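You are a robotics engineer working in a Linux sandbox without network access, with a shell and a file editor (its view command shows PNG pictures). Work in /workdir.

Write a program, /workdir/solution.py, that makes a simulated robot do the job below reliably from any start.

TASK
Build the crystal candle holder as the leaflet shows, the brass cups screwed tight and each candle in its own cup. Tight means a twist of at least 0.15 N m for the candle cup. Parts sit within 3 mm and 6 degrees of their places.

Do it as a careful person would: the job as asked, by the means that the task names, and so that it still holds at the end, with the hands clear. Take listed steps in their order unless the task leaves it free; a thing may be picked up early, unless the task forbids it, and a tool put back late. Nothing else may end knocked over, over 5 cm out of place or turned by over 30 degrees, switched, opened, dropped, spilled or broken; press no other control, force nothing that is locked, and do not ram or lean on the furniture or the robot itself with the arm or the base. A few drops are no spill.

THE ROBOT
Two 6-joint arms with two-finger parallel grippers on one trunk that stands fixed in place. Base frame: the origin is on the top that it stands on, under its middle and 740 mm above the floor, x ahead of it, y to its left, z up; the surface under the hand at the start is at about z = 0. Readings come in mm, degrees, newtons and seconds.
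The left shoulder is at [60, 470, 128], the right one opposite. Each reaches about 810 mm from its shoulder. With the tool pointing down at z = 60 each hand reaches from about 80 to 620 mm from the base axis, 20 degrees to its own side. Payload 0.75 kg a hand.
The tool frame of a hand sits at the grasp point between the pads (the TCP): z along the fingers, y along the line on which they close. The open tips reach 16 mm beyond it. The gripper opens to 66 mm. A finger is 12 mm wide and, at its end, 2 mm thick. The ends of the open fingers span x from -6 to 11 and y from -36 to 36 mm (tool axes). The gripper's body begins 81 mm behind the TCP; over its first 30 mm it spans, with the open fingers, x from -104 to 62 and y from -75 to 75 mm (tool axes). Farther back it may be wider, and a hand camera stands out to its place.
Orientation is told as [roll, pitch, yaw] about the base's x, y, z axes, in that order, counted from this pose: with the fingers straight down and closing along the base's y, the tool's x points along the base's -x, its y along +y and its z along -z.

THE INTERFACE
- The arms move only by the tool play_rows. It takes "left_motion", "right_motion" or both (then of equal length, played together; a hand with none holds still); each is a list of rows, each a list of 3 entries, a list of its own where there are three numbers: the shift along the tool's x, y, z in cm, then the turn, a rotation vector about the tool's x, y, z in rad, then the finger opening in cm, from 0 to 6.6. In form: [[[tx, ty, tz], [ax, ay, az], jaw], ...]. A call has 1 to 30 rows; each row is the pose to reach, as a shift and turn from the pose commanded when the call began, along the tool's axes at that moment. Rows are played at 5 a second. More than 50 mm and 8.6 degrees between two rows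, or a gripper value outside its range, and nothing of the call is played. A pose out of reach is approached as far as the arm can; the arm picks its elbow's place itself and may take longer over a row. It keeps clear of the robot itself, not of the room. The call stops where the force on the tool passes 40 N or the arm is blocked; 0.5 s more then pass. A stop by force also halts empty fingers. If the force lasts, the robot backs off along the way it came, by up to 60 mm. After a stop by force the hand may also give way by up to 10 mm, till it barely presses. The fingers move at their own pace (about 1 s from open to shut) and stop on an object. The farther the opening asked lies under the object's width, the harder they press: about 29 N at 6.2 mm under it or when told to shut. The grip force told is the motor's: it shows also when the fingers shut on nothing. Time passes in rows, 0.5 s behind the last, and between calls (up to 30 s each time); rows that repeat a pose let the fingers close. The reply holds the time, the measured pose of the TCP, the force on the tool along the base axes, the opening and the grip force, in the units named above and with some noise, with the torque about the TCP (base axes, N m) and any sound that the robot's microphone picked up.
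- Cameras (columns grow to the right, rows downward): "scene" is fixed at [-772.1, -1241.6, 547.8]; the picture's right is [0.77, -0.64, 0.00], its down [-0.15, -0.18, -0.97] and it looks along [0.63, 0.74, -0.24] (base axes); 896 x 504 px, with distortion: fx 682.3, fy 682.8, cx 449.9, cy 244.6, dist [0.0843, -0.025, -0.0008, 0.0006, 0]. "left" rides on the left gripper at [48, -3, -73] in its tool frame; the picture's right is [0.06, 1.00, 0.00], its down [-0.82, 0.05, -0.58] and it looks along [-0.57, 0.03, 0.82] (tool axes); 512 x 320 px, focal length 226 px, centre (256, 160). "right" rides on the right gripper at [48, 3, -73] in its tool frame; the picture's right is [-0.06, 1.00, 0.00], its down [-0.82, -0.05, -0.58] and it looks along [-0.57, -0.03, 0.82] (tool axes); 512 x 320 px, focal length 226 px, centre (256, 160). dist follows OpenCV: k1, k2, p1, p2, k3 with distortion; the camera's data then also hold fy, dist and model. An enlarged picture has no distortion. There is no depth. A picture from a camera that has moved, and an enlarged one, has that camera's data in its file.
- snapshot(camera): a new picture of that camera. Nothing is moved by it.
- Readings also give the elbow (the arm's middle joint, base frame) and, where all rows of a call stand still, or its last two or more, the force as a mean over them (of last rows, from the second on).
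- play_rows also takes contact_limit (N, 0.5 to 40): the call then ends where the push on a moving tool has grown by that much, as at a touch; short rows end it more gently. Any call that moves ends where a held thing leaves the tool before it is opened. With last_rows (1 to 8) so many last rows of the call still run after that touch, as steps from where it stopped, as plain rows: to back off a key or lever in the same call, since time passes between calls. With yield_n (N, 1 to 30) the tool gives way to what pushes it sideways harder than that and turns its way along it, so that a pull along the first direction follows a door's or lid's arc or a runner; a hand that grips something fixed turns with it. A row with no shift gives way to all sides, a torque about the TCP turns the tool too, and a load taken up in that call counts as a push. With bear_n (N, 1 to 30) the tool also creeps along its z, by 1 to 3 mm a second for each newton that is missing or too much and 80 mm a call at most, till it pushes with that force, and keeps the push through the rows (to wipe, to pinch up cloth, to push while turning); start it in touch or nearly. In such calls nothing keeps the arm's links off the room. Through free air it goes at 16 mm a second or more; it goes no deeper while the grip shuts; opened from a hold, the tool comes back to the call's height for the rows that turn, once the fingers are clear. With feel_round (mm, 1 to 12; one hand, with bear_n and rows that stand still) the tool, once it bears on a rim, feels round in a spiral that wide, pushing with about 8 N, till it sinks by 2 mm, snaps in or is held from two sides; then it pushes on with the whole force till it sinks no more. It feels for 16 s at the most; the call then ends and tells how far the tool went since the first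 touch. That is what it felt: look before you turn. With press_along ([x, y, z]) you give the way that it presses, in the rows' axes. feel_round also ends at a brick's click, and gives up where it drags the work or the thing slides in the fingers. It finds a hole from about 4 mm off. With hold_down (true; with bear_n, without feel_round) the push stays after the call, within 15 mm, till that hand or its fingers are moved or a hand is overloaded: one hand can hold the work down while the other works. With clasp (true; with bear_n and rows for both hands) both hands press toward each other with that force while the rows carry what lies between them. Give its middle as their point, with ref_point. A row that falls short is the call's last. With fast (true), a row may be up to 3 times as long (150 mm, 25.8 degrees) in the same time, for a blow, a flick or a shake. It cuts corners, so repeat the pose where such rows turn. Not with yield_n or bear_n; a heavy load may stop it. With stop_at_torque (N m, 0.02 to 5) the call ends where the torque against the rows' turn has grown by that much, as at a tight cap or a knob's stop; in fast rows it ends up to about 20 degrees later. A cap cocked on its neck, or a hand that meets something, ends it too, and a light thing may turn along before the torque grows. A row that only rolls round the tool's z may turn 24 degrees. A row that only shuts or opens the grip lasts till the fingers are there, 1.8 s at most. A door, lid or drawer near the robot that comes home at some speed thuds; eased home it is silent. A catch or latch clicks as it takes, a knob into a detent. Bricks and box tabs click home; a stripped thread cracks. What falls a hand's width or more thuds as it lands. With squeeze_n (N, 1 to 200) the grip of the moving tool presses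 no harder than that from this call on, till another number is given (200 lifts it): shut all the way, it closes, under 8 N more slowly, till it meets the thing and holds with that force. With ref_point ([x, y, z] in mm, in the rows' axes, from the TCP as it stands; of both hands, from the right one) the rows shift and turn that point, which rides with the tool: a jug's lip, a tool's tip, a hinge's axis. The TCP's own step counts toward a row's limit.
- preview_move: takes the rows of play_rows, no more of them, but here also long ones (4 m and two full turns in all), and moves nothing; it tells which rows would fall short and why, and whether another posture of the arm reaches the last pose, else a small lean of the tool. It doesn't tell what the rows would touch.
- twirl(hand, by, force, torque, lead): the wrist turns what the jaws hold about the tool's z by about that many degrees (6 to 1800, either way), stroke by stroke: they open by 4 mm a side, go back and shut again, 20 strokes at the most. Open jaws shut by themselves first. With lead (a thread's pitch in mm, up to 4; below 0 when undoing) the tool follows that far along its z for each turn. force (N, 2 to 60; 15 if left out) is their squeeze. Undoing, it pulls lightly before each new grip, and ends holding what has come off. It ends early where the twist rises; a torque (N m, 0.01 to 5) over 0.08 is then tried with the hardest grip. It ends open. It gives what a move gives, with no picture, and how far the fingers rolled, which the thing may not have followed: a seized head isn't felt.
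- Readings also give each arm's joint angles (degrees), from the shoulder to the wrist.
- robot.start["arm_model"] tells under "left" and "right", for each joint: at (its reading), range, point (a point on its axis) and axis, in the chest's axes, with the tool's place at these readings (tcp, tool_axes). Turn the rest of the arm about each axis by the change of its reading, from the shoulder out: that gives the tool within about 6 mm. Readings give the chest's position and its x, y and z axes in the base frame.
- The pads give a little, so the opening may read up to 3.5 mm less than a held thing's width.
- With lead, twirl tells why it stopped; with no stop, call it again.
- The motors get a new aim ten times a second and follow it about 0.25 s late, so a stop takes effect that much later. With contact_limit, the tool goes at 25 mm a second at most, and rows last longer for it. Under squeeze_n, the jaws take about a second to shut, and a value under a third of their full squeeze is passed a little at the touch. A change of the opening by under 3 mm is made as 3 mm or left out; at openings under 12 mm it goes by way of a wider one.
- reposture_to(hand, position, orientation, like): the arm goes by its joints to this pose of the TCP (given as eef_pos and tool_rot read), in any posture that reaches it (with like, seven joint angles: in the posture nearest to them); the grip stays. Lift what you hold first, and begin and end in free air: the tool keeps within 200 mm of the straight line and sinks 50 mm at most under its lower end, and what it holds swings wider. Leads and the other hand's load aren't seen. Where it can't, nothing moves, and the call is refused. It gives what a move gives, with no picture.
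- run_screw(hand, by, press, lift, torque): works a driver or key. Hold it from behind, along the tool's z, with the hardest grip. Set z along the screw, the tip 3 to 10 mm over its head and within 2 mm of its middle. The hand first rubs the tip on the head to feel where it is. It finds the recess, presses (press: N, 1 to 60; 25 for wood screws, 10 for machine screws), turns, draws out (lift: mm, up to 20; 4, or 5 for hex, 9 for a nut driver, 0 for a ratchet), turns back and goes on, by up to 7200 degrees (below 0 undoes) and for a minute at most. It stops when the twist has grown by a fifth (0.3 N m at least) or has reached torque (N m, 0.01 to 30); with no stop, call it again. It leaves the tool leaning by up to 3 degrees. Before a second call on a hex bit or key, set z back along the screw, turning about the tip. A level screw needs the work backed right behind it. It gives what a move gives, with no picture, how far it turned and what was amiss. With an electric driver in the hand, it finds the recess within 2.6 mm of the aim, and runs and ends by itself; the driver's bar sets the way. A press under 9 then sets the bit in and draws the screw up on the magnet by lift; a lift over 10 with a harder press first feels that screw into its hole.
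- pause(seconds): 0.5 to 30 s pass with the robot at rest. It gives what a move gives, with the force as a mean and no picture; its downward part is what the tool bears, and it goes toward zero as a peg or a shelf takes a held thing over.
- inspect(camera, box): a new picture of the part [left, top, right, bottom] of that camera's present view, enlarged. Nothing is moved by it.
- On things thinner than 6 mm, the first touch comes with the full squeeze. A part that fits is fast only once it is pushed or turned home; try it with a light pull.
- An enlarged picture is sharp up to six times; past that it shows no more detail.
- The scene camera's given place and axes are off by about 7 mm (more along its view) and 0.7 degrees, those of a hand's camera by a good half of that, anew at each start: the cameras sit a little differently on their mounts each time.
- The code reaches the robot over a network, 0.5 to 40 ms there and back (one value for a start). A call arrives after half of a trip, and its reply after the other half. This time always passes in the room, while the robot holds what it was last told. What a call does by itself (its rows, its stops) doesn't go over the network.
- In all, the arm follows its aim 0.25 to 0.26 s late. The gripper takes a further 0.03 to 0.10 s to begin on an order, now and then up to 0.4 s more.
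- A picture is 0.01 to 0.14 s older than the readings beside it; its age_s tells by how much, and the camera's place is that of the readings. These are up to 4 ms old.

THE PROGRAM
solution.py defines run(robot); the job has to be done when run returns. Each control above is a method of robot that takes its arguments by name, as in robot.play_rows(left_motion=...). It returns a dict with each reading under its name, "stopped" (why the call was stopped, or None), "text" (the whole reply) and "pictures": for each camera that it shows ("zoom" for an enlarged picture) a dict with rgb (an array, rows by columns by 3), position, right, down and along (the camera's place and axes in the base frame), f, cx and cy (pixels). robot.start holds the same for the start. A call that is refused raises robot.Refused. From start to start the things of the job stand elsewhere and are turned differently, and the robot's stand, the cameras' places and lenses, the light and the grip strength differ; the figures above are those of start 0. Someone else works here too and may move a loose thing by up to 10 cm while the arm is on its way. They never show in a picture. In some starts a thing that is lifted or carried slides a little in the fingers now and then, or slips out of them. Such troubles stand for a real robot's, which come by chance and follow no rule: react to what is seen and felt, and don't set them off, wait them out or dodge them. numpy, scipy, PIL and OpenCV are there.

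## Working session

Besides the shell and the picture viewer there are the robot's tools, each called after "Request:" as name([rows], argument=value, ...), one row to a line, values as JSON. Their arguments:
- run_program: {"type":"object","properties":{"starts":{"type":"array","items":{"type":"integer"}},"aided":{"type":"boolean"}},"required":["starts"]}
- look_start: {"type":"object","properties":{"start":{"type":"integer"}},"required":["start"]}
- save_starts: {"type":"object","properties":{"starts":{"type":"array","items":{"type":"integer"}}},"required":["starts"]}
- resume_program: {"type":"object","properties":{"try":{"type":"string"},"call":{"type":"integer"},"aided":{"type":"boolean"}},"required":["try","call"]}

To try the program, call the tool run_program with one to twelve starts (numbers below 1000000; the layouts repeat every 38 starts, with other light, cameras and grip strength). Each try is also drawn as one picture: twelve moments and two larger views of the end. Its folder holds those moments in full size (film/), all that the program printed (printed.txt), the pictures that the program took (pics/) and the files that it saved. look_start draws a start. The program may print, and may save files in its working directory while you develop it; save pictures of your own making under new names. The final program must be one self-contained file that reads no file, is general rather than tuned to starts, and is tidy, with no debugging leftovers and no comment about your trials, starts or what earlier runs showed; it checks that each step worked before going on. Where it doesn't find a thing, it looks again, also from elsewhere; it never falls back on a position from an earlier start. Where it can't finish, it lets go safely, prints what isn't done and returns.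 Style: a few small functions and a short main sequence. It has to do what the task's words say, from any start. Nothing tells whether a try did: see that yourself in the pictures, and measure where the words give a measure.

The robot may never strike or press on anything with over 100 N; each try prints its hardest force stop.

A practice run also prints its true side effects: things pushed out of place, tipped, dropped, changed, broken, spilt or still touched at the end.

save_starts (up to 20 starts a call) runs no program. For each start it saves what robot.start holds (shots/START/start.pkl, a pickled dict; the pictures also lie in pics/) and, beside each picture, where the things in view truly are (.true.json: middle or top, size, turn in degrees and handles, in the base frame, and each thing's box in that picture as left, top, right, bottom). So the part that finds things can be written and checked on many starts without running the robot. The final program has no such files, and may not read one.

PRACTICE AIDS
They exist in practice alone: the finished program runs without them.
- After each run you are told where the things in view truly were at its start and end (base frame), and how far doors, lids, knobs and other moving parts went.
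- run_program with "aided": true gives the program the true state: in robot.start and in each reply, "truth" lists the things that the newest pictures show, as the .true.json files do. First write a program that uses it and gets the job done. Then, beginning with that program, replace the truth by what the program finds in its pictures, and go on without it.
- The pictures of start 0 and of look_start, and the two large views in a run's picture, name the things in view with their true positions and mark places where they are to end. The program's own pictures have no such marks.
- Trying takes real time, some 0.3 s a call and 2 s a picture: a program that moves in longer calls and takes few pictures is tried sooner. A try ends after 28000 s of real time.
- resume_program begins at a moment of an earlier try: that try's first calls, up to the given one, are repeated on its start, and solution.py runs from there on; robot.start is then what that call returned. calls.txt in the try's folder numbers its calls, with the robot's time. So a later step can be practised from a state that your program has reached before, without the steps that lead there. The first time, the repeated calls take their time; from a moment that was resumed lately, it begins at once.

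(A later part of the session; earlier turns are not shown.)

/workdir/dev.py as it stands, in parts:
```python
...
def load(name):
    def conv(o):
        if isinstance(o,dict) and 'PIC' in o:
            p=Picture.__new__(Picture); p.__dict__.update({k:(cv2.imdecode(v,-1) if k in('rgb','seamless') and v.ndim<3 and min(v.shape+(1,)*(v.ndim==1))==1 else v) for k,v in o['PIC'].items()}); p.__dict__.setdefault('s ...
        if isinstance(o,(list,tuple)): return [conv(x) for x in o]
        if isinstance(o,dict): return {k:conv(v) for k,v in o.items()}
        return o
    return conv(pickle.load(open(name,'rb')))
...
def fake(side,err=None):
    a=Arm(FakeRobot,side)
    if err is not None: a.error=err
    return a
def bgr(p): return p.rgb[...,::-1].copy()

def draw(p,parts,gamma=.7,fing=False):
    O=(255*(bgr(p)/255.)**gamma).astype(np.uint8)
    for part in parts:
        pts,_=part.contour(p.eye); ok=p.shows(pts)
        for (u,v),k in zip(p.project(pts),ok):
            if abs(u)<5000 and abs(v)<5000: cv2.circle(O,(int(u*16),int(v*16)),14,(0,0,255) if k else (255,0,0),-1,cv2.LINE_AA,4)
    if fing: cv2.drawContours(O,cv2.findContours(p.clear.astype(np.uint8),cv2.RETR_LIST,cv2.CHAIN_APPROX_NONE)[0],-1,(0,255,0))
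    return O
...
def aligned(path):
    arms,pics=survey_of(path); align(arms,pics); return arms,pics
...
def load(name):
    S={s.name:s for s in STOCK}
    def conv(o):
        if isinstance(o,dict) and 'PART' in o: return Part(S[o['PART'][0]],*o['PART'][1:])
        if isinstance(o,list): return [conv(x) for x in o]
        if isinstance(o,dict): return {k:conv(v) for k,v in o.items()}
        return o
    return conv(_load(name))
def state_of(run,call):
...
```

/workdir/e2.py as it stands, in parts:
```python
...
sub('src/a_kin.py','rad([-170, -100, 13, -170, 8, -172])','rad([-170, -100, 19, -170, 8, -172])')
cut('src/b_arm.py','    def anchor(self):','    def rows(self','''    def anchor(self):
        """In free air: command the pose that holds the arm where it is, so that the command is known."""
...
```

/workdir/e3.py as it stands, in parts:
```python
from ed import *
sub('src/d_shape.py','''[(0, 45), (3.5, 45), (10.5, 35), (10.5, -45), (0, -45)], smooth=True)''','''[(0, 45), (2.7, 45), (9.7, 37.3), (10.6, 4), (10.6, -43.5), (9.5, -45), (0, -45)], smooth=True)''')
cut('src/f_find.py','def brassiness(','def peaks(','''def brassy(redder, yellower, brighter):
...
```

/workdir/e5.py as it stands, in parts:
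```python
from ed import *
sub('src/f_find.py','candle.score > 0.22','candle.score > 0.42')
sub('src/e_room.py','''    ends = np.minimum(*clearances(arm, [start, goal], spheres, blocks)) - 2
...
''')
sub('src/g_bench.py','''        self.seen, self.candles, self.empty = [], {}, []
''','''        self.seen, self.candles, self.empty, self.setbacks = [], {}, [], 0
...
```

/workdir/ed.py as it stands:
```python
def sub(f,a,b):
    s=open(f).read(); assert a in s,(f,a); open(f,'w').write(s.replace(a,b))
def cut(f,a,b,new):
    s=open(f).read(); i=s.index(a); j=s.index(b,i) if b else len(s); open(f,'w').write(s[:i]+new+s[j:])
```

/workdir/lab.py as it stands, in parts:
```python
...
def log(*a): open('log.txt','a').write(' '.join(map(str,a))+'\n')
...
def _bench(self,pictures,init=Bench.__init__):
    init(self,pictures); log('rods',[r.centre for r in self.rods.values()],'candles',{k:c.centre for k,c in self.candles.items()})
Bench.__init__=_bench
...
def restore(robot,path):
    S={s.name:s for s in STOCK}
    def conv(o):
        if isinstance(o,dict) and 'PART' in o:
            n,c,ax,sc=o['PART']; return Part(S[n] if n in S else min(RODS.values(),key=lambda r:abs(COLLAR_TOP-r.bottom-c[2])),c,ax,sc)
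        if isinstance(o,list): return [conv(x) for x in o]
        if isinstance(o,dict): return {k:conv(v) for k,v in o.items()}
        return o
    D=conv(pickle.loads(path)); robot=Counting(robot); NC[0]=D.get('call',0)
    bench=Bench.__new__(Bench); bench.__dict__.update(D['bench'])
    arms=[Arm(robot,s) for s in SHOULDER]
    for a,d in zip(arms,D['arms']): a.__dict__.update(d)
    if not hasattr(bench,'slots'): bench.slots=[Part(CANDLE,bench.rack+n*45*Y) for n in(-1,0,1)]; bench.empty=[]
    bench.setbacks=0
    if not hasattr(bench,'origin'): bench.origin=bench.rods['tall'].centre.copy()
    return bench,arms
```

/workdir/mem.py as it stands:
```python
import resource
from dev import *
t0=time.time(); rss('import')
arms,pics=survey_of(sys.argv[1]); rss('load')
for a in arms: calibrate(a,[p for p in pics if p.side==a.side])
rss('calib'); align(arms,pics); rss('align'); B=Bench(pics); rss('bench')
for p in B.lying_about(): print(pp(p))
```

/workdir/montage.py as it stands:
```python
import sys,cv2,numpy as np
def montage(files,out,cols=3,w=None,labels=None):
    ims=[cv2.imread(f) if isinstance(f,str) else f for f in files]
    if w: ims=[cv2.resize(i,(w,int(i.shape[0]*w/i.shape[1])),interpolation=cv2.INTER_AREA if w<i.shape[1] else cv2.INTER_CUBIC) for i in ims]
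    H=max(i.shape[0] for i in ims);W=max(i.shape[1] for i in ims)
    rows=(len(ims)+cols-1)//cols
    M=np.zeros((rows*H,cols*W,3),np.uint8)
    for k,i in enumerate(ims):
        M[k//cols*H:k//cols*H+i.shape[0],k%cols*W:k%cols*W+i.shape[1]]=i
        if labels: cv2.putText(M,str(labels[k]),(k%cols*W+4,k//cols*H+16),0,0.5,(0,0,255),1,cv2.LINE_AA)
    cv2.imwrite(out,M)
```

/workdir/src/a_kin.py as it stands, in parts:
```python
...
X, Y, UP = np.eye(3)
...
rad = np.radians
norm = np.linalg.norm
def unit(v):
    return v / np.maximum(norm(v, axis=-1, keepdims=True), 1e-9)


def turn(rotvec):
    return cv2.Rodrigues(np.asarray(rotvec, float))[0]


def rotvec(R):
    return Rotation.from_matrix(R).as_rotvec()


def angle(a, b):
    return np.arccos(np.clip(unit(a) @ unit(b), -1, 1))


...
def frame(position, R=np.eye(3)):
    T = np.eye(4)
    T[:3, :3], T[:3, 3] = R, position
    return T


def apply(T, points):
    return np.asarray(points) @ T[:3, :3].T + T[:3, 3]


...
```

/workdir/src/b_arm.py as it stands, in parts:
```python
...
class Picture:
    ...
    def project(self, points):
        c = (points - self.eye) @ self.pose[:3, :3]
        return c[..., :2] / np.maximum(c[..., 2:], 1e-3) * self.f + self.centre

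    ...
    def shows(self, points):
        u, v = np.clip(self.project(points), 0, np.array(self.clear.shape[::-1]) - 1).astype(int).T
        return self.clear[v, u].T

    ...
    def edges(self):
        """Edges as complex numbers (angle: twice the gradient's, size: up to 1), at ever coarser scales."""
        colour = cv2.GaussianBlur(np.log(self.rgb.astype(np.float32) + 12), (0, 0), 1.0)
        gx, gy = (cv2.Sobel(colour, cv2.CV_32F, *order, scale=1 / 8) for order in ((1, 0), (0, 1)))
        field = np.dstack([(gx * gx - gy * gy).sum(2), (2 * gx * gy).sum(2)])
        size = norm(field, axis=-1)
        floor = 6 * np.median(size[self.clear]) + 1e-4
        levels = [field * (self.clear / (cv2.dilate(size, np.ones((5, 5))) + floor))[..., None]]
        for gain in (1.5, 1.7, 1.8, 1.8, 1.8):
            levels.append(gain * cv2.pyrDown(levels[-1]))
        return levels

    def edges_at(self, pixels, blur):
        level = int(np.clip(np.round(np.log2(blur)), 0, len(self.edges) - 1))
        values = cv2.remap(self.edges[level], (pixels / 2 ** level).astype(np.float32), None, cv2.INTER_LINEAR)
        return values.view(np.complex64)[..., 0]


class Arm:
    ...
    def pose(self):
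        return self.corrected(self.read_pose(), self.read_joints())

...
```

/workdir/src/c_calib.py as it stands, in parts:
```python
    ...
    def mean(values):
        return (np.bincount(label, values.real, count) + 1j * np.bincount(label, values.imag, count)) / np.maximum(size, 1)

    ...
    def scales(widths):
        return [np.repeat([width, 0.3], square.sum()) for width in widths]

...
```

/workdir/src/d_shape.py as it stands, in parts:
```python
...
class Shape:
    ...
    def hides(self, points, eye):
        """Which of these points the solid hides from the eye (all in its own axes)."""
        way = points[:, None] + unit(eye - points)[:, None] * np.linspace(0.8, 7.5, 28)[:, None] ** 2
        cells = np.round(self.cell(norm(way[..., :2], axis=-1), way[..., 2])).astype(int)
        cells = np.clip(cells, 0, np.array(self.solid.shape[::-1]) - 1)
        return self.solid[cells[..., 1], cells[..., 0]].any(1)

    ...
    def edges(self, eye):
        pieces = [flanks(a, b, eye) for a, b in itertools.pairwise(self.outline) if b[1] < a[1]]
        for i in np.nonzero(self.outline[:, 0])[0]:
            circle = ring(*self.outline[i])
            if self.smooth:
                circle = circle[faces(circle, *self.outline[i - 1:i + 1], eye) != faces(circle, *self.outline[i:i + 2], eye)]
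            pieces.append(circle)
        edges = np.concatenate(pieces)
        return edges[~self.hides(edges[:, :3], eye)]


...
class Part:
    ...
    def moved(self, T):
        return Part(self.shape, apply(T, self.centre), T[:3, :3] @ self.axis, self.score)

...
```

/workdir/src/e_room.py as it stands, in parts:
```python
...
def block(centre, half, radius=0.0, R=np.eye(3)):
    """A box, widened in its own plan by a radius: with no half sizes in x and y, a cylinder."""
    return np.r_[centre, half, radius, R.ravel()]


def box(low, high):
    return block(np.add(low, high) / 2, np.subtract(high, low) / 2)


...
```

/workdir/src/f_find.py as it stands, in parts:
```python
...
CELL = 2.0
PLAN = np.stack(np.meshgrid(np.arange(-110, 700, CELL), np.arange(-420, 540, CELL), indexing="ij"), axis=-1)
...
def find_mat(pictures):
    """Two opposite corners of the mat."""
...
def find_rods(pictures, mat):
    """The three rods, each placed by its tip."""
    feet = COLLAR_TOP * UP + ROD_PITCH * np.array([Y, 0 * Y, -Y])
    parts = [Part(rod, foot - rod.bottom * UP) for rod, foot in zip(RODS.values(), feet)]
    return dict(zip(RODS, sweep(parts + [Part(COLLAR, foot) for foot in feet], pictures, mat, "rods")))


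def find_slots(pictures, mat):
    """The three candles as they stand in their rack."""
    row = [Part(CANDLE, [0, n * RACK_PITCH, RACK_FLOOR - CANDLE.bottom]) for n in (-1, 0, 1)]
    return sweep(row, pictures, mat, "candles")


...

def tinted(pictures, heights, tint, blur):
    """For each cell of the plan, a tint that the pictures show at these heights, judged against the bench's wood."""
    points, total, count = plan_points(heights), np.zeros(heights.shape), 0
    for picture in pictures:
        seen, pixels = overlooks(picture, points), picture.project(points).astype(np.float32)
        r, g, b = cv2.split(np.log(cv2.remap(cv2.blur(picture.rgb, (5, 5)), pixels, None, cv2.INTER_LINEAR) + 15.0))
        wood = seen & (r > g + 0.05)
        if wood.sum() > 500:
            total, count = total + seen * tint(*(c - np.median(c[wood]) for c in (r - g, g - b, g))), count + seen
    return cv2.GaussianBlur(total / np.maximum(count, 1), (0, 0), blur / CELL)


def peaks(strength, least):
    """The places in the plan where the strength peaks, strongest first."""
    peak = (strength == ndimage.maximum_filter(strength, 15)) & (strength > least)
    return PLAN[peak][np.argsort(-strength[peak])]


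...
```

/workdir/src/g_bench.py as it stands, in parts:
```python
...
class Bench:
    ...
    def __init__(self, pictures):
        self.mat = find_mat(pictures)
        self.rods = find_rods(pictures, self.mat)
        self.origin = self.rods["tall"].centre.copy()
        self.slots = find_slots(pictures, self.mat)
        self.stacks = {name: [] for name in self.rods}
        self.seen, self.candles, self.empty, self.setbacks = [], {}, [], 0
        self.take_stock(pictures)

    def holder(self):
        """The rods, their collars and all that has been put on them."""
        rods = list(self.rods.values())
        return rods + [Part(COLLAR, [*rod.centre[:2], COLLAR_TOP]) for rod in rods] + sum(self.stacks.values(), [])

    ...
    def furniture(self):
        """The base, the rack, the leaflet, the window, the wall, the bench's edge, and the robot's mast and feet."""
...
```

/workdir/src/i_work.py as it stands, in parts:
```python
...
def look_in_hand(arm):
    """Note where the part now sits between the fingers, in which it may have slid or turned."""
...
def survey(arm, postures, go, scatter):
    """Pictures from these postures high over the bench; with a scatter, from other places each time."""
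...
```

Request:
resume_program(try="033_start119", call=725)

```text
start 119: the program ran to its end; ended at 1150 s after 85 calls; force stops 0; side effects: none; picture: runs/034_start119/film.png
truly, at the start (base frame, mm): crystal ball middle [463.0, 264.0, 28.0], turned 111.0 degrees; spool spacer middle [124.0, 17.0, 7.0], turned -34.0 degrees; crystal ball middle [108.0, 122.0, 19.0], turned -103.0 degrees; drip dish middle [79.0, -81.0, 7.0], turned -133.0 degrees; green candle middle [270.0, -7.0, 59.0], turned -90.0 degrees; crystal ball middle [90.0, 314.0, 19.0], turned -172.0 degrees; spool spacer middle [287.0, 120.0, 16.0], turned 78.0 degrees; crystal ball middle [262.0, 461.0, 19.0], turned -160.0 degrees; spool spacer middle [395.0, 280.0, 16.0], turned 145.0 degrees; crystal ball middle [379.0, 344.0, 28.0], turned -36.0 degrees; drip dish middle [327.0, -147.0, 16.0], turned -173.0 degrees; cream candle middle [270.0, -52.0, 59.0], turned -90.0 degrees; crystal ball middle [408.0, 463.0, 19.0], turned 26.0 degrees; drip dish middle [450.0, -130.0, 16.0], turned -90.0 degrees; pink candle middle [270.0, 38.0, 59.0], turned -90.0 degrees; candle cup middle [608.0, -166.0, 17.0], turned -43.0 degrees
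truly, at the end (base frame, mm): crystal ball middle [400.0, 76.0, 114.0], turned 171.0 degrees; crystal ball middle [400.0, -24.0, 62.0], turned 138.0 degrees; drip dish middle [399.0, 75.0, 192.0], turned 17.0 degrees; green candle middle [270.0, -7.0, 59.0], turned -90.0 degrees; crystal ball middle [400.0, 76.0, 166.0], turned 127.0 degrees; spool spacer middle [400.0, 175.0, 88.0], turned 3.0 degrees; crystal ball middle [400.0, 175.0, 114.0], turned 124.0 degrees; spool spacer middle [399.0, 75.0, 88.0], turned -108.0 degrees; crystal ball middle [400.0, 75.0, 62.0], turned -81.0 degrees; drip dish middle [401.0, -24.0, 88.0], turned 98.0 degrees; cream candle middle [270.0, -52.0, 59.0], turned -90.0 degrees; crystal ball middle [400.0, 176.0, 62.0], turned -168.0 degrees; drip dish middle [400.0, 176.0, 140.0], turned -12.0 degrees; pink candle middle [270.0, 38.0, 59.0], turned -90.0 degrees; candle cup middle [608.0, -166.0, 17.0], turned -43.0 degrees; candle cup middle [400.0, 175.0, 158.0], turned 44.0 degrees
arrive 58.3s 34.1 (-0.82,0.39) | 59.3s 34.1 (-0.78,0.31) | 60.4s 34.1 (-0.83,0.40) | 61.4s 34.1 (-0.79,0.33) | 62.4s 34.0 (-0.81,0.40)
straight 64.8s 2.8 (-1.20,0.27) | 65.9s 2.6 (-1.25,0.40) | 66.9s 2.4 (-1.29,0.52) | 67.9s 2.2 (-1.04,0.08) | 69.0s 2.1 (-1.10,0.21)
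to 3 69.7s 3.3 (-1.00,0.53) | 70.7s 3.3 (-1.01,0.56) | 71.7s 3.4 (-1.06,0.63) | 72.8s 3.4 (-1.04,0.59) | 73.8s 3.4 (-1.04,0.59)
to -3 74.7s -4.2 (0.16,0.09) | 75.8s -4.5 (-0.05,0.54) | 76.8s -4.4 (-0.06,0.55) | 77.8s -4.3 (-0.08,0.56) | 78.8s -4.2 (-0.11,0.60)
to 8 80.2s 9.9 (-1.65,1.65) | 81.2s 10.4 (-0.80,-0.05) | 82.2s 10.4 (-0.81,-0.02) | 83.2s 10.4 (-0.76,-0.12) | 84.3s 10.2 (-0.75,-0.12)
to -8 85.8s -9.0 (0.77,-0.95) | 86.8s -8.9 (0.74,-0.91) | 87.9s -8.8 (0.69,-0.84) | 88.9s -8.7 (0.69,-0.86) | 89.9s -8.6 (0.59,-0.70)
to 1.5 91.0s 2.5 (-0.80,0.31) | 92.1s 2.6 (-0.76,0.20) | 93.1s 2.6 (-0.69,0.09) | 94.1s 2.6 (-0.77,0.23) | 95.2s 2.7 (-0.75,0.17)
to -1.5 96.1s -1.3 (0.70,-1.00) | 97.1s -1.2 (0.56,-0.76) | 98.2s -1.1 (0.60,-0.87) | 99.2s -1.0 (0.63,-0.95) | 0.2s -1.0 (0.59,-0.88)
raw 0.5 0.9s -8.0 (0.28,0.17) | 2.0s -7.8 (0.27,0.18) | 3.0s -7.7 (0.22,0.25) | 4.0s -7.7 (0.18,0.31) | 5.0s -7.5 (0.19,0.24)
raw -0.5 5.8s -2.3 (0.49,-0.42) | 6.8s -1.9 (0.56,-0.63) | 7.8s -1.6 (0.47,-0.53) | 8.8s -1.4 (0.52,-0.66) | 9.9s -1.2 (0.58,-0.81)
raw -0.5 10.6s -0.2 (0.45,0.16) | 11.6s 0.5 (0.35,0.20) | 12.7s 0.7 (0.39,0.08) | 13.7s 0.9 (0.38,0.06) | 14.7s 1.3 (0.25,0.22)
raw 0.5 15.5s -2.5 (-0.18,0.85) | 16.5s -2.3 (-0.33,1.08) | 17.5s -2.1 (-0.29,0.98) | 18.5s -2.1 (-0.34,1.06) | 19.6s -2.0 (-0.35,1.07)
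raw 1 20.4s -2.6 (-1.11,0.73) | 21.4s -3.1 (-0.91,0.48) | 22.5s -3.1 (-0.88,0.41) | 23.5s -2.9 (-0.82,0.27) | 24.5s -2.9 (-0.85,0.34)
raw -1 25.2s -2.6 (0.12,0.33) | 26.3s -2.4 (0.02,0.46) | 27.3s -2.2 (0.06,0.35) | 28.3s -2.1 (0.02,0.41) | 29.3s -1.8 (0.02,0.36)
roll 35.7s 0.3 (0.09,-0.41) | 36.7s 0.0 (0.18,-0.53) | 37.7s 0.0 (0.13,-0.43) | 38.8s 0.0 (0.10,-0.38) | 39.8s 0.0 (0.06,-0.31)
back 46.1s 3.0 (-0.09,-1.16) | 47.2s 2.8 (-0.17,-0.95) | 48.2s 2.7 (-0.20,-0.88) | 49.2s 2.7 (-0.05,-1.16) | 50.2s 2.6 (-0.03,-1.18)
```

```bash
cd /workdir && grep -h -o "\['.*[Ss]ound.*\]\|\[.*thud.*\]" runs/03*/log.txt | cut -c1-120 | sort | uniq -c | head -5; grep -v '^    ' runs/033_start119/log.txt | sed -n '/fingers have missed/,$p' | grep "stock cup" | cut -c1-90; ls runs/033_start119/stock*; echo; grep -v '^    ' runs/033_start124/log.txt | grep -B6 -A8 "badly" | sed 's/ ax \[0\. 0\. 1\.\]//; s/  */ /g' | cut -c1-200
```

```text
  stock cup [503.7 -74.4  14.9] ax [0.21 0.98 0.  ] s 0.29
  stock cup [503.9 -74.5  14.9] ax [0.21 0.98 0.  ] s 0.31
  stock cup [503.9 -74.6  14.8] ax [0.21 0.98 0.  ] s 0.26
  stock cup [504.  -74.6  14.7] ax [0.2  0.98 0.  ] s 0.25
  stock cup [504.1 -74.6  14.9] ax [0.2  0.98 0.  ] s 0.25
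  stock cup [504.2 -74.6  14.9] ax [0.21 0.98 0.  ] s 0.27
runs/033_start119/stock1169.pkl
runs/033_start119/stock1361.pkl
runs/033_start119/stock977.pkl

 seat cup [347.3 122.7 157.4] ax [-0.01 0. 1. ] s 0.50 off [-0.24 1.38 -0.06]
STEP cup tall call 687 real 1894
 plan 0.97 right cup [ 48.9 -226.1 16.6] s 0.35 slant 25 -> [347.6 21.3 213. ]
 locate cup [ 48.6 -227.4 15.9] s 0.52 moved [-0.31 -1.28 -0.73]
 locate cup [ 48.9 -227.5 15.7] s 0.50 moved [ 0.3 -0.13 -0.17]
 in hand cup [-0.8 0.6 8.7] ax [-0.76 -0.01 -0.66] s 0.52 moved [-3.19 0.62 -4.24] [-0.08 23.4 -0.11] world cup [344.6 21.8 246.5] ax [-0. 0.4 0.92] s 0.52
 !! put: the cup sits badly in the hand
RECOVER
 in hand cup [-0. 1.5 6.9] ax [-0.75 -0. -0.66] s 0.53 moved [ 0.73 0.91 -1.77] [ 0.1 -0.45 -0.11] world cup [344.5 20.2 245.4] ax [-0. 0.4 0.92] s 0.53
 in hand cup [ 2.2 0.4 13. ] ax [-0.42 -0.01 -0.91] s 0.45 moved [ 2.25 -1.15 6.11] [ -0.12 -22.88 0.25] world cup [123.1 -98.2 27.4] ax [-0.34 -0.2 0.92] s 0.45
 in hand cup [ 2.4 0.3 12.8] ax [-0.42 -0.01 -0.91] s 0.50 moved [ 0.14 -0.08 -0.2 ] [-0.01 0.04 0.01] world cup [ 120.3 -100. 34.6] ax [ 0. -0. 1.] s 0.50
 holder [array([346.62, 122.04, 149.69]), array([347.02, 22.04, 201.69]), array([347.41, -77.96, 97.69])]
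 seat cup [347.9 23.1 194.8] ax [ 0.06 -0.02 1. ] s 0.03 off [ 0.92 1.03 -16.49]
 stock cup [119.1 -98.4 17.2] s 0.43
 stock green candle [217.4 -60.7 59. ] s 0.36
```

```bash
cd /workdir && cat vh.py | head -20; grep -n "badly" -B3 runs/033_start124/log.txt | grep "#" | tail -2 | cut -c1-100; ls runs/033_start124/looks | grep hand | tail -8 | tr '\n' ' '; python - <<'E'
from dev import *
fs=[f for f in sorted(glob.glob('runs/033_start124/looks/*hand.pkl')) if 687<int(f.split('/')[-1][:4])<900]
row=[]
for f in fs[:3:2]:
    D=load(f); p=D['pics'][0]; p.clear=p.seamless>0
    first=load(fs[0])['held']
    for h in (first,D['out']):
        row.append(draw(p,[h.moved(p.tool)],.9))
cv2.imwrite('v/m.png',np.vstack([np.hstack(row[:2]),np.hstack(row[2:])]))
E
```

```text
from dev import *
ims=[]
for f in sys.argv[1:]:
    D=load(f); p=D['pics'][-1]
    parts=[D[k].moved(p.tool) for k in('out',) if k in D] if 'hand' in f else [D.get('out') or D['part']]
    ims+=[bgr(p),draw(p,parts,fing=True)]
cv2.imwrite('v/m.png',np.vstack([np.hstack([cv2.resize(i,(800,500)) for i in ims[k:k+2]]) for k in range(0,len(ims),2)]))
937-    #703 t988 r play_rows  r23 p[345.1  17.4 254. ] q[ 52.  28.  47.  22.  81. -32.] F[0.  0.9 0
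0704_hand.pkl 0710_hand.pkl 0713_hand.pkl 0716_hand.pkl 0915_hand.pkl 1000_hand.pkl 1034_hand.pkl 1058_hand.pkl 
```

View /workdir/v/m.png

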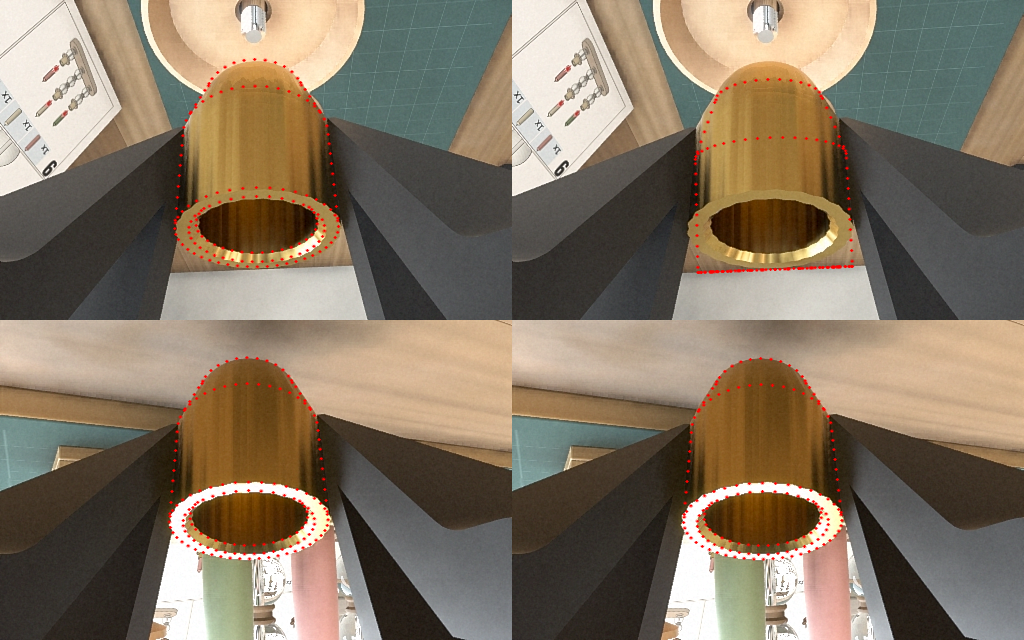

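```bash
cd /workdir && python - <<'E'
from ed import *
sub('src/d_shape.py','''        return edges[~self.hides(edges[:, :3], eye)]
''','''        edges = edges[~self.hides(edges[:, :3], eye)]
        sights = unit(edges[:, :3] - eye) * norm(eye)
        return edges[~np.tril(norm(sights[:, None] - sights, axis=-1) < 0.9, -1).any(1)]  # coinciding edges count once
''')
sub('src/b_arm.py','''        """Edges as complex numbers (angle: twice the gradient's, size: up to 1), at ever coarser scales."""''','''        """Edges as pairs of bytes (angle: twice the gradient's, size: up to 1), at ever coarser scales."""''')
sub('src/b_arm.py','''        return levels

''','''        return [np.clip(100 * level + 128.5, 0, 255).astype(np.uint8) for level in levels]

''')
sub('src/b_arm.py','''        values = cv2.remap(self.edges[level], (pixels / 2 ** level).astype(np.float32), None, cv2.INTER_LINEAR)
        return values.view(np.complex64)[..., 0]''','''        places = (pixels / 2 ** level).astype(np.float32)
        values = cv2.remap(self.edges[level], places, None, cv2.INTER_LINEAR, borderValue=(128, 128))
        return ((values.astype(np.float32) - 128) / 100).view(np.complex64)[..., 0]''')
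E
cat > iht.py <<'E'
from dev import *
from multiprocessing import Pool
def job(f):
    D=load(f); p=D['pics'][0]; a=fake(p.side); a.held=D['held']
    a.look_at=lambda *x:p; a.pose=lambda:p.tool; a.width=lambda:2*a.held.shape.radius-1
    look_in_hand(a); o,n=D['out'],a.held
    return f,n.shape.name,o.score,n.score,n.centre-o.centre,np.degrees(angle(n.axis,o.axis)),n.centre-D['held'].centre,np.degrees(angle(n.axis,D['held'].axis))
if __name__=='__main__':
    fs=sorted(f for pat in sys.argv[1:] for f in glob.glob(f'runs/{pat}*/looks/*hand.pkl'))
    R=Pool(2).map(job,fs)
    for k in('ball','spool','dish','cup','candle'):
        r=[x for x in R if x[1]==k]; print(k,len(r),'old',np.percentile([x[2] for x in r],[0,10,50]),'new',np.percentile([x[3] for x in r],[0,10,50]))
    for x in R:
        if norm(x[4])>1.3 or x[5]>4: print(x[0][5:],x[1],f'{x[2]:.2f}->{x[3]:.2f}',x[4].round(1),round(x[5]),'vs expected',x[6].round(1),round(x[7]))
E
time python iht.py 028 031 033; python mem.py runs/033_start121/survey.pkl > v/mem1.txt; head -5 v/mem1.txt; paste <(tail -n +6 v/mem0.txt | sed 's/tilt.* s / /') <(tail -n +6 v/mem1.txt| sed 's/tilt.* s / /')
```

```text
ball 95 old [0.27 0.32 0.37] new [0.28 0.32 0.37]
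spool 47 old [0.34 0.43 0.48] new [0.41 0.47 0.51]
dish 52 old [0.43 0.47 0.54] new [0.4  0.45 0.56]
cup 52 old [0.23 0.41 0.46] new [0.33 0.42 0.46]
candle 30 old [0.34 0.4  0.44] new [0.34 0.4  0.44]
028_start22/looks/0307_hand.pkl spool 0.48->0.50 [-1.1  0.2  1.4] 3 vs expected [-1.6  0.   1.1] 1
028_start22/looks/0544_hand.pkl ball 0.31->0.32 [0.1 0.  0.1] 8 vs expected [-0.9 -0.1  0.6] 3
028_start31/looks/0285_hand.pkl spool 0.48->0.52 [-1.  -0.   1.1] 2 vs expected [-0.9 -0.   0.2] 1
028_start31/looks/0534_hand.pkl ball 0.41->0.38 [ 0.  -0.  -0.2] 17 vs expected [-0.6 -0.2  0.2] 5
028_start40/looks/0680_hand.pkl spool 0.46->0.51 [-1.   0.2  1.2] 2 vs expected [-0.8  0.2  0.4] 1
028_start40/looks/1191_hand.pkl cup 0.23->0.47 [-1.1 -0.3  5.7] 3 vs expected [ 4.9  0.3 14. ] 1
028_start51/looks/0727_hand.pkl ball 0.41->0.40 [ 0.3 -0.1 -0.3] 9 vs expected [-0.2 -0.1 -0.6] 3
028_start79/looks/0356_hand.pkl ball 0.35->0.36 [ 0.2  0.  -0.1] 6 vs expected [ 0.6  0.3 -0.7] 4
031_start117/looks/0300_hand.pkl spool 0.44->0.51 [-0.8  0.   0.6] 6 vs expected [ 0.9  0.2 -0.1] 7
031_start14/looks/0282_hand.pkl spool 0.48->0.54 [-0.6 -0.  -0.2] 5 vs expected [-1.2  0.1 -0.1] 6
031_start69/looks/0405_hand.pkl ball 0.27->0.28 [-0. -0. -0.] 5 vs expected [ 1.1 -0.2 -1.1] 6
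031_start80/looks/0449_hand.pkl spool 0.56->0.62 [-0.4 -0.  -0.2] 5 vs expected [-1.5  0.1  0.1] 12
033_start119/looks/0313_hand.pkl spool 0.50->0.52 [-0.8 -0.   0.7] 5 vs expected [ 0.1 -0.   0.9] 5
033_start124/looks/0704_hand.pkl cup 0.52->0.42 [ 2.8 -0.5  4.2] 24 vs expected [-0.4  0.1 -0. ] 0
import peak 99 now 97 0
load peak 191 now 191 0
calib peak 259 now 207 4
align peak 312 now 275 8
bench peak 312 now 288 23
ball [399.53 244.43  28.36]  0.32	ball [399.53 244.43  28.36]  0.33
ball [543.12 323.69  19.42]  0.29	ball [543.13 323.69  19.42]  0.29
ball [218.39 398.14  19.34]  0.22	ball [218.37 398.14  19.32]  0.22
ball [300.66 406.84  18.59]  0.22	ball [300.67 406.83  18.58]  0.22
ball [109.3   69.96  18.96]  0.20	ball [109.32  69.94  18.96]  0.20
ball [427.16 324.72  18.89]  0.12	ball [602.42 280.1   22.51]  0.10
spool [321.53 199.9   16.22]  0.51	spool [321.52 199.92  16.18]  0.52
spool [ 363.46 -238.85   16.37]  0.50	spool [ 363.47 -238.9    16.26]  0.51
spool [ 89.09 218.99   6.81]  0.37	spool [ 89.15 219.06   6.8 ]  0.37
dish [  81.32 -134.23    7.11]  0.43	dish [ 402.36 -180.88   16.15]  0.43
dish [ 402.34 -180.9    16.17]  0.43	dish [  81.32 -134.25    7.05]  0.43
dish [ 317.37 -180.93   16.22]  0.43	dish [ 317.35 -180.92   16.21]  0.43
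cup [ 257.32 -185.04   26.14]  0.49	cup [ 257.31 -185.07   26.06]  0.48
cup [ 413.46 -260.92   25.84]  0.44	cup [ 413.47 -260.93   25.77]  0.43
cup [ 285.33 -273.16   25.92]  0.40	cup [ 285.33 -273.17   25.92]  0.39
candle [222.45 -58.15  59.26]  0.44	candle [222.44 -58.14  59.26]  0.44
candle [ 222.61 -103.14   59.46]  0.47	candle [ 222.61 -103.13   59.44]  0.46
candle [222.51 -12.95  59.38]  0.51	candle [222.51 -12.95  59.37]  0.51
real	2m41.471s
user	4m54.743s
sys	0m0.695s
```

```bash
cd /workdir && python - <<'E'
from dev import *
arms,pics=aligned('runs/033_start121/survey.pkl')
c=np.array([582,243,19.]); o=find_rods(pics,find_mat(pics))['tall'].centre; print(o)
x,y,_=o
def wire(b):
    C=np.array(list(itertools.product((-1,1),repeat=3)))*b[3:6]@b[7:].reshape(3,3).T+b[:3]
    return [(C[i],C[j]) for i in range(8) for j in range(i) if bin(i^j).count('1')==1]
out=[]
for p in sorted(pics,key=lambda p:-unit(p.eye-c)[2]):
    if p.shows(c[None])[0]:
        O=bgr(p)
        for b,col in((block([x + 205, y + 8, 125], [12, 210, 155], R=turn(rad(30) * Y)),(0,0,255)),(box([x + 200, y - 200, 0], [x + 320, y + 220, 130]),(255,0,0))):
            for a,e in wire(b):
                P=np.linspace(a,e,40); P=P[(P-p.eye)@p.pose[:3,2]>30]
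                if len(P): cv2.polylines(O,[p.project(P).astype(np.int32)],False,col,2)
        print(p.side,p.eye); out.append(cv2.resize(O,None,fx=.42,fy=.42,interpolation=cv2.INTER_AREA))
out=(out+[0*out[0]]*4)[:4]
cv2.imwrite('v/m.png',np.vstack([np.hstack(out[:2]),np.hstack(out[2:])]))
E
```

```text
[352.56  23.91 201.79]
left [337.84 390.85 416.49]
left [282.38 183.35 418.89]
left [289.46 422.94 420.77]
left [240.07 486.7  372.29]
right [ 312.07 -210.51  417.38]
right [ 355.78 -281.41  402.91]
```

View /workdir/v/m.png

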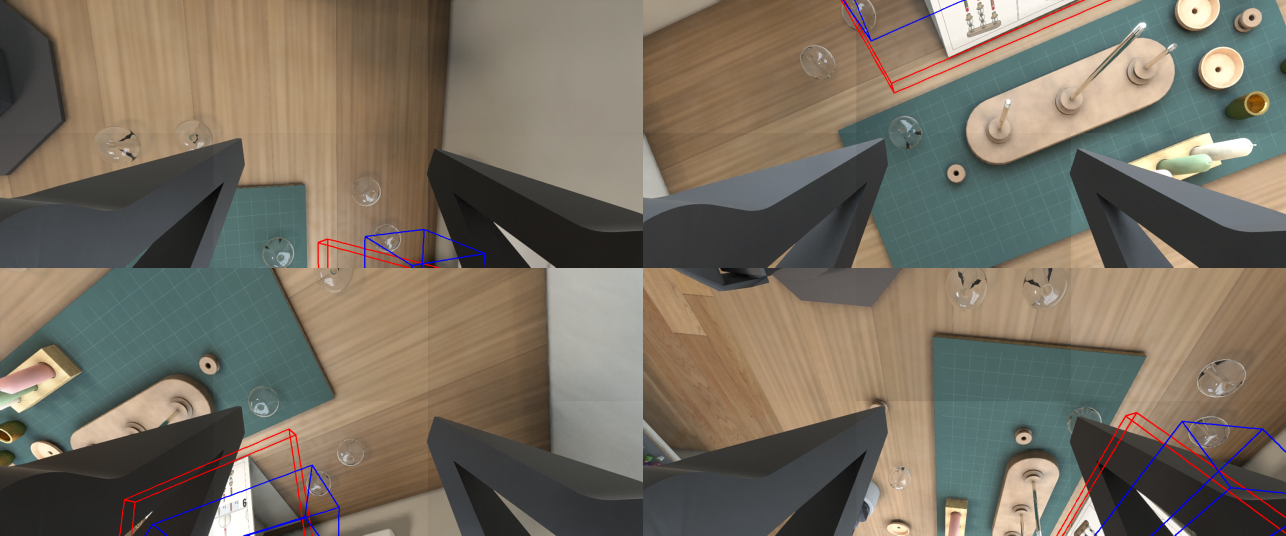

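```bash
cd /workdir && cat > lf.py <<'E'
from dev import *
from multiprocessing import Pool
def job(f):
    try:
        arms,pics=aligned(f); o=find_rods(pics,find_mat(pics))['tall'].centre
    except Exception as e: return None
    # bottom-edge view: plan at z=2, relative to the tall rod
    P=np.stack(np.meshgrid(np.arange(90,330,2.),np.arange(-280,300,2.),indexing='ij'),-1)+o[:2]; P=np.dstack([P,np.full(P.shape[:2],2.)])
    S=[];W=[]
    for p in pics:
        w=p.shows(P)*unit(p.eye-P)[...,2]; W.append(w); S.append(cv2.remap(cv2.blur(bgr(p),(3,3)),p.project(P).astype(np.float32),None,1))
    O=np.take_along_axis(np.array(S),np.argmax(W,0)[None,...,None],0)[0]
    for yy in(-200,-150,0,150,200): O[:8,(yy+280)//2]=(0,0,255)
    O[(140-90)//2,::4]=(0,0,255)
    cv2.putText(O,f"{int(f.split('start')[1].split('/')[0])%38} {o[0]:.0f},{o[1]:.0f}",(2,115),0,.45,(0,0,0),1)
    return O
if __name__=='__main__':
    fs={int(f.split('start')[1].split('/')[0])%38:f for f in sorted(glob.glob('runs/02[68]*/survey.pkl')+glob.glob('runs/03*/survey.pkl'))}
    R=[r for r in Pool(2).map(job,[fs[k] for k in sorted(fs)]) if r is not None]
    R+=[0*R[0]]*(-len(R)%4); cv2.imwrite('v/m.png',np.vstack([np.hstack(R[i:i+4]) for i in range(0,len(R),4)]))
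E
python lf.py
```

```text
(no output)
```

View /workdir/v/m.png

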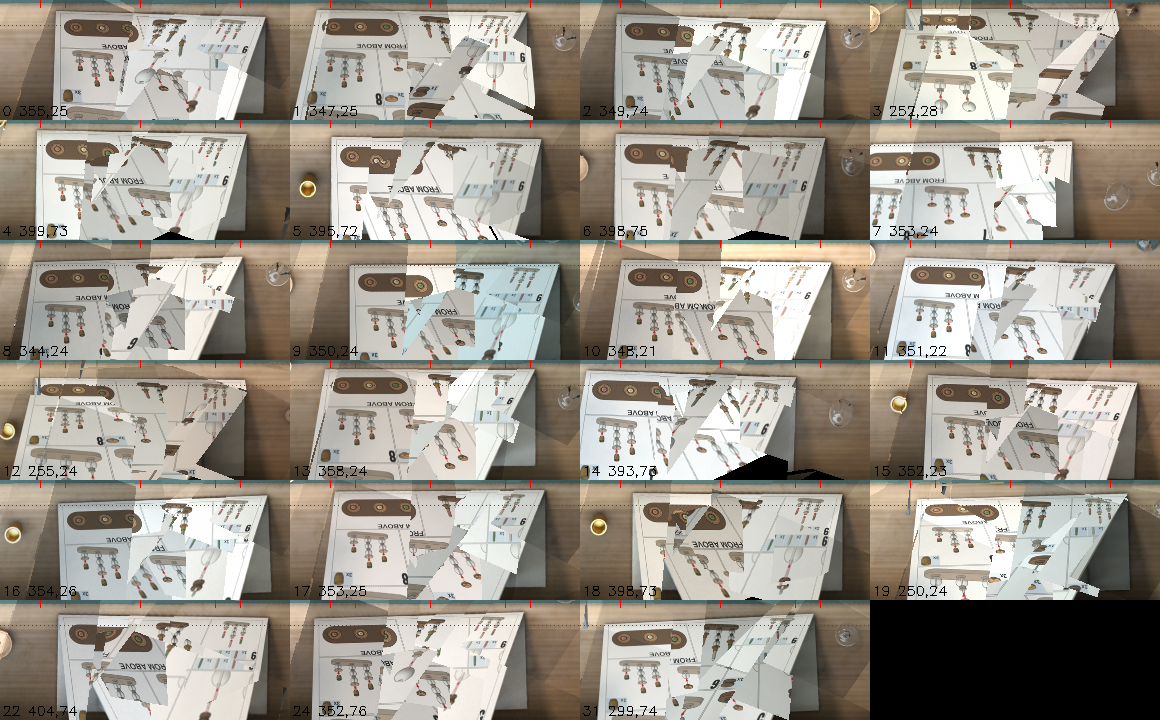

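```bash
cd /workdir && python - <<'E'
from ed import *
sub('src/f_find.py','''def tinted(''','''def papery(redder, yellower, brighter):
    return (redder + yellower < -0.15) & (brighter > -0.1)


def tinted(''')
sub('src/f_find.py','''def peaks(''','''def find_leaflet(pictures, holder):
    """The pose of the middle of the lower edge of the leaflet, which leans behind the holder."""
    paper = tinted(pictures, np.zeros(PLAN.shape[:2]), papery, 2)
    strips = np.array([[[x, y, 0] for x in xs for y in range(-205, 206, 5)] for xs in ((4, 10), (-4, -10))])

    def contrast(T):
        cells = (apply(T, strips)[..., :2] - PLAN[0, 0]) / CELL
        return ndimage.map_coordinates(paper, np.moveaxis(cells, -1, 0), order=1).mean(1) @ [1, -1]

    places = itertools.product(range(96, 156, 4), range(-120, 121, 6), rad(np.arange(-6, 7, 1.5)))
    return max((frame(holder * [1, 1, 0] + [x, y, 0], turn(yaw * UP)) for x, y, yaw in places), key=contrast)


def peaks(''')
sub('src/g_bench.py','''        self.slots = find_slots(pictures, self.mat)
''','''        self.slots, self.leaflet = find_slots(pictures, self.mat), find_leaflet(pictures, self.origin)
''')
sub('src/g_bench.py','''                  block([x + 205, y + 8, 125], [12, 210, 155], R=turn(rad(30) * Y)),
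                  box([x + 200, y - 200, 0], [x + 320, y + 220, 130]), box(''','''                  block(apply(self.leaflet, [80, 0, 128]), [10, 216, 155], R=self.leaflet[:3, :3] @ turn(rad(30) * Y)),
                  block(apply(self.leaflet, [135, 0, 0]), [60, 214, 130], R=self.leaflet[:3, :3]), box(''')
sub('lab.py',"    bench.setbacks=0\n","    bench.setbacks=0\n    if not hasattr(bench,'leaflet'): bench.leaflet=frame(bench.rods['tall'].centre*[1,1,0]+[122,8,0])\n")
sub('lab.py',"log('rods',","log('leaflet',self.leaflet[:3,3]-self.origin,np.degrees(rotvec(self.leaflet[:3,:3]))[2]); log('rods',")
sub('lf.py',"    for yy in(","    L=find_leaflet(pics,o); e=(apply(L,[[0,-210,0],[0,210,0]])[:,:2]-P[0,0,:2])/2\n    for x,y in e: cv2.drawMarker(O,(int(y),int(x)),(255,0,0),cv2.MARKER_CROSS,14,1)\n    O=O[:64].copy()\n    for yy in(")
sub('lf.py',"(2,115)","(80,60)")
E
python lf.py; python - <<'E'
from dev import *
def wire(b):
    C=np.array(list(itertools.product((-1,1),repeat=3)))*b[3:6]@b[7:].reshape(3,3).T+b[:3]
    return [(C[i],C[j]) for i in range(8) for j in range(i) if bin(i^j).count('1')==1]
out=[]
for f in [sorted(glob.glob(f'runs/033_start{n}/stock*.pkl'))[0] for n in(119,124)]:
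    B,pics=state_of(f,0); B.leaflet=find_leaflet(pics,B.origin)
    for p in (pics[[p.side for p in pics].index('right')-1],pics[-1]):
        O=bgr(p)
        for b,col in zip(B.furniture()[2:4],((0,0,255),(255,0,0))):
            for a,e in wire(b):
                P=np.linspace(a,e,40); P=P[(P-p.eye)@p.pose[:3,2]>30]
                if len(P): cv2.polylines(O,[p.project(P).astype(np.int32)],False,col,2)
        out.append(cv2.resize(O,(580,242),interpolation=cv2.INTER_AREA))
cv2.imwrite('v/m.png',np.vstack([cv2.imread('v/m.png'),np.hstack(out[:2]),np.hstack(out[2:])]))
E
```

```text
(no output)
```

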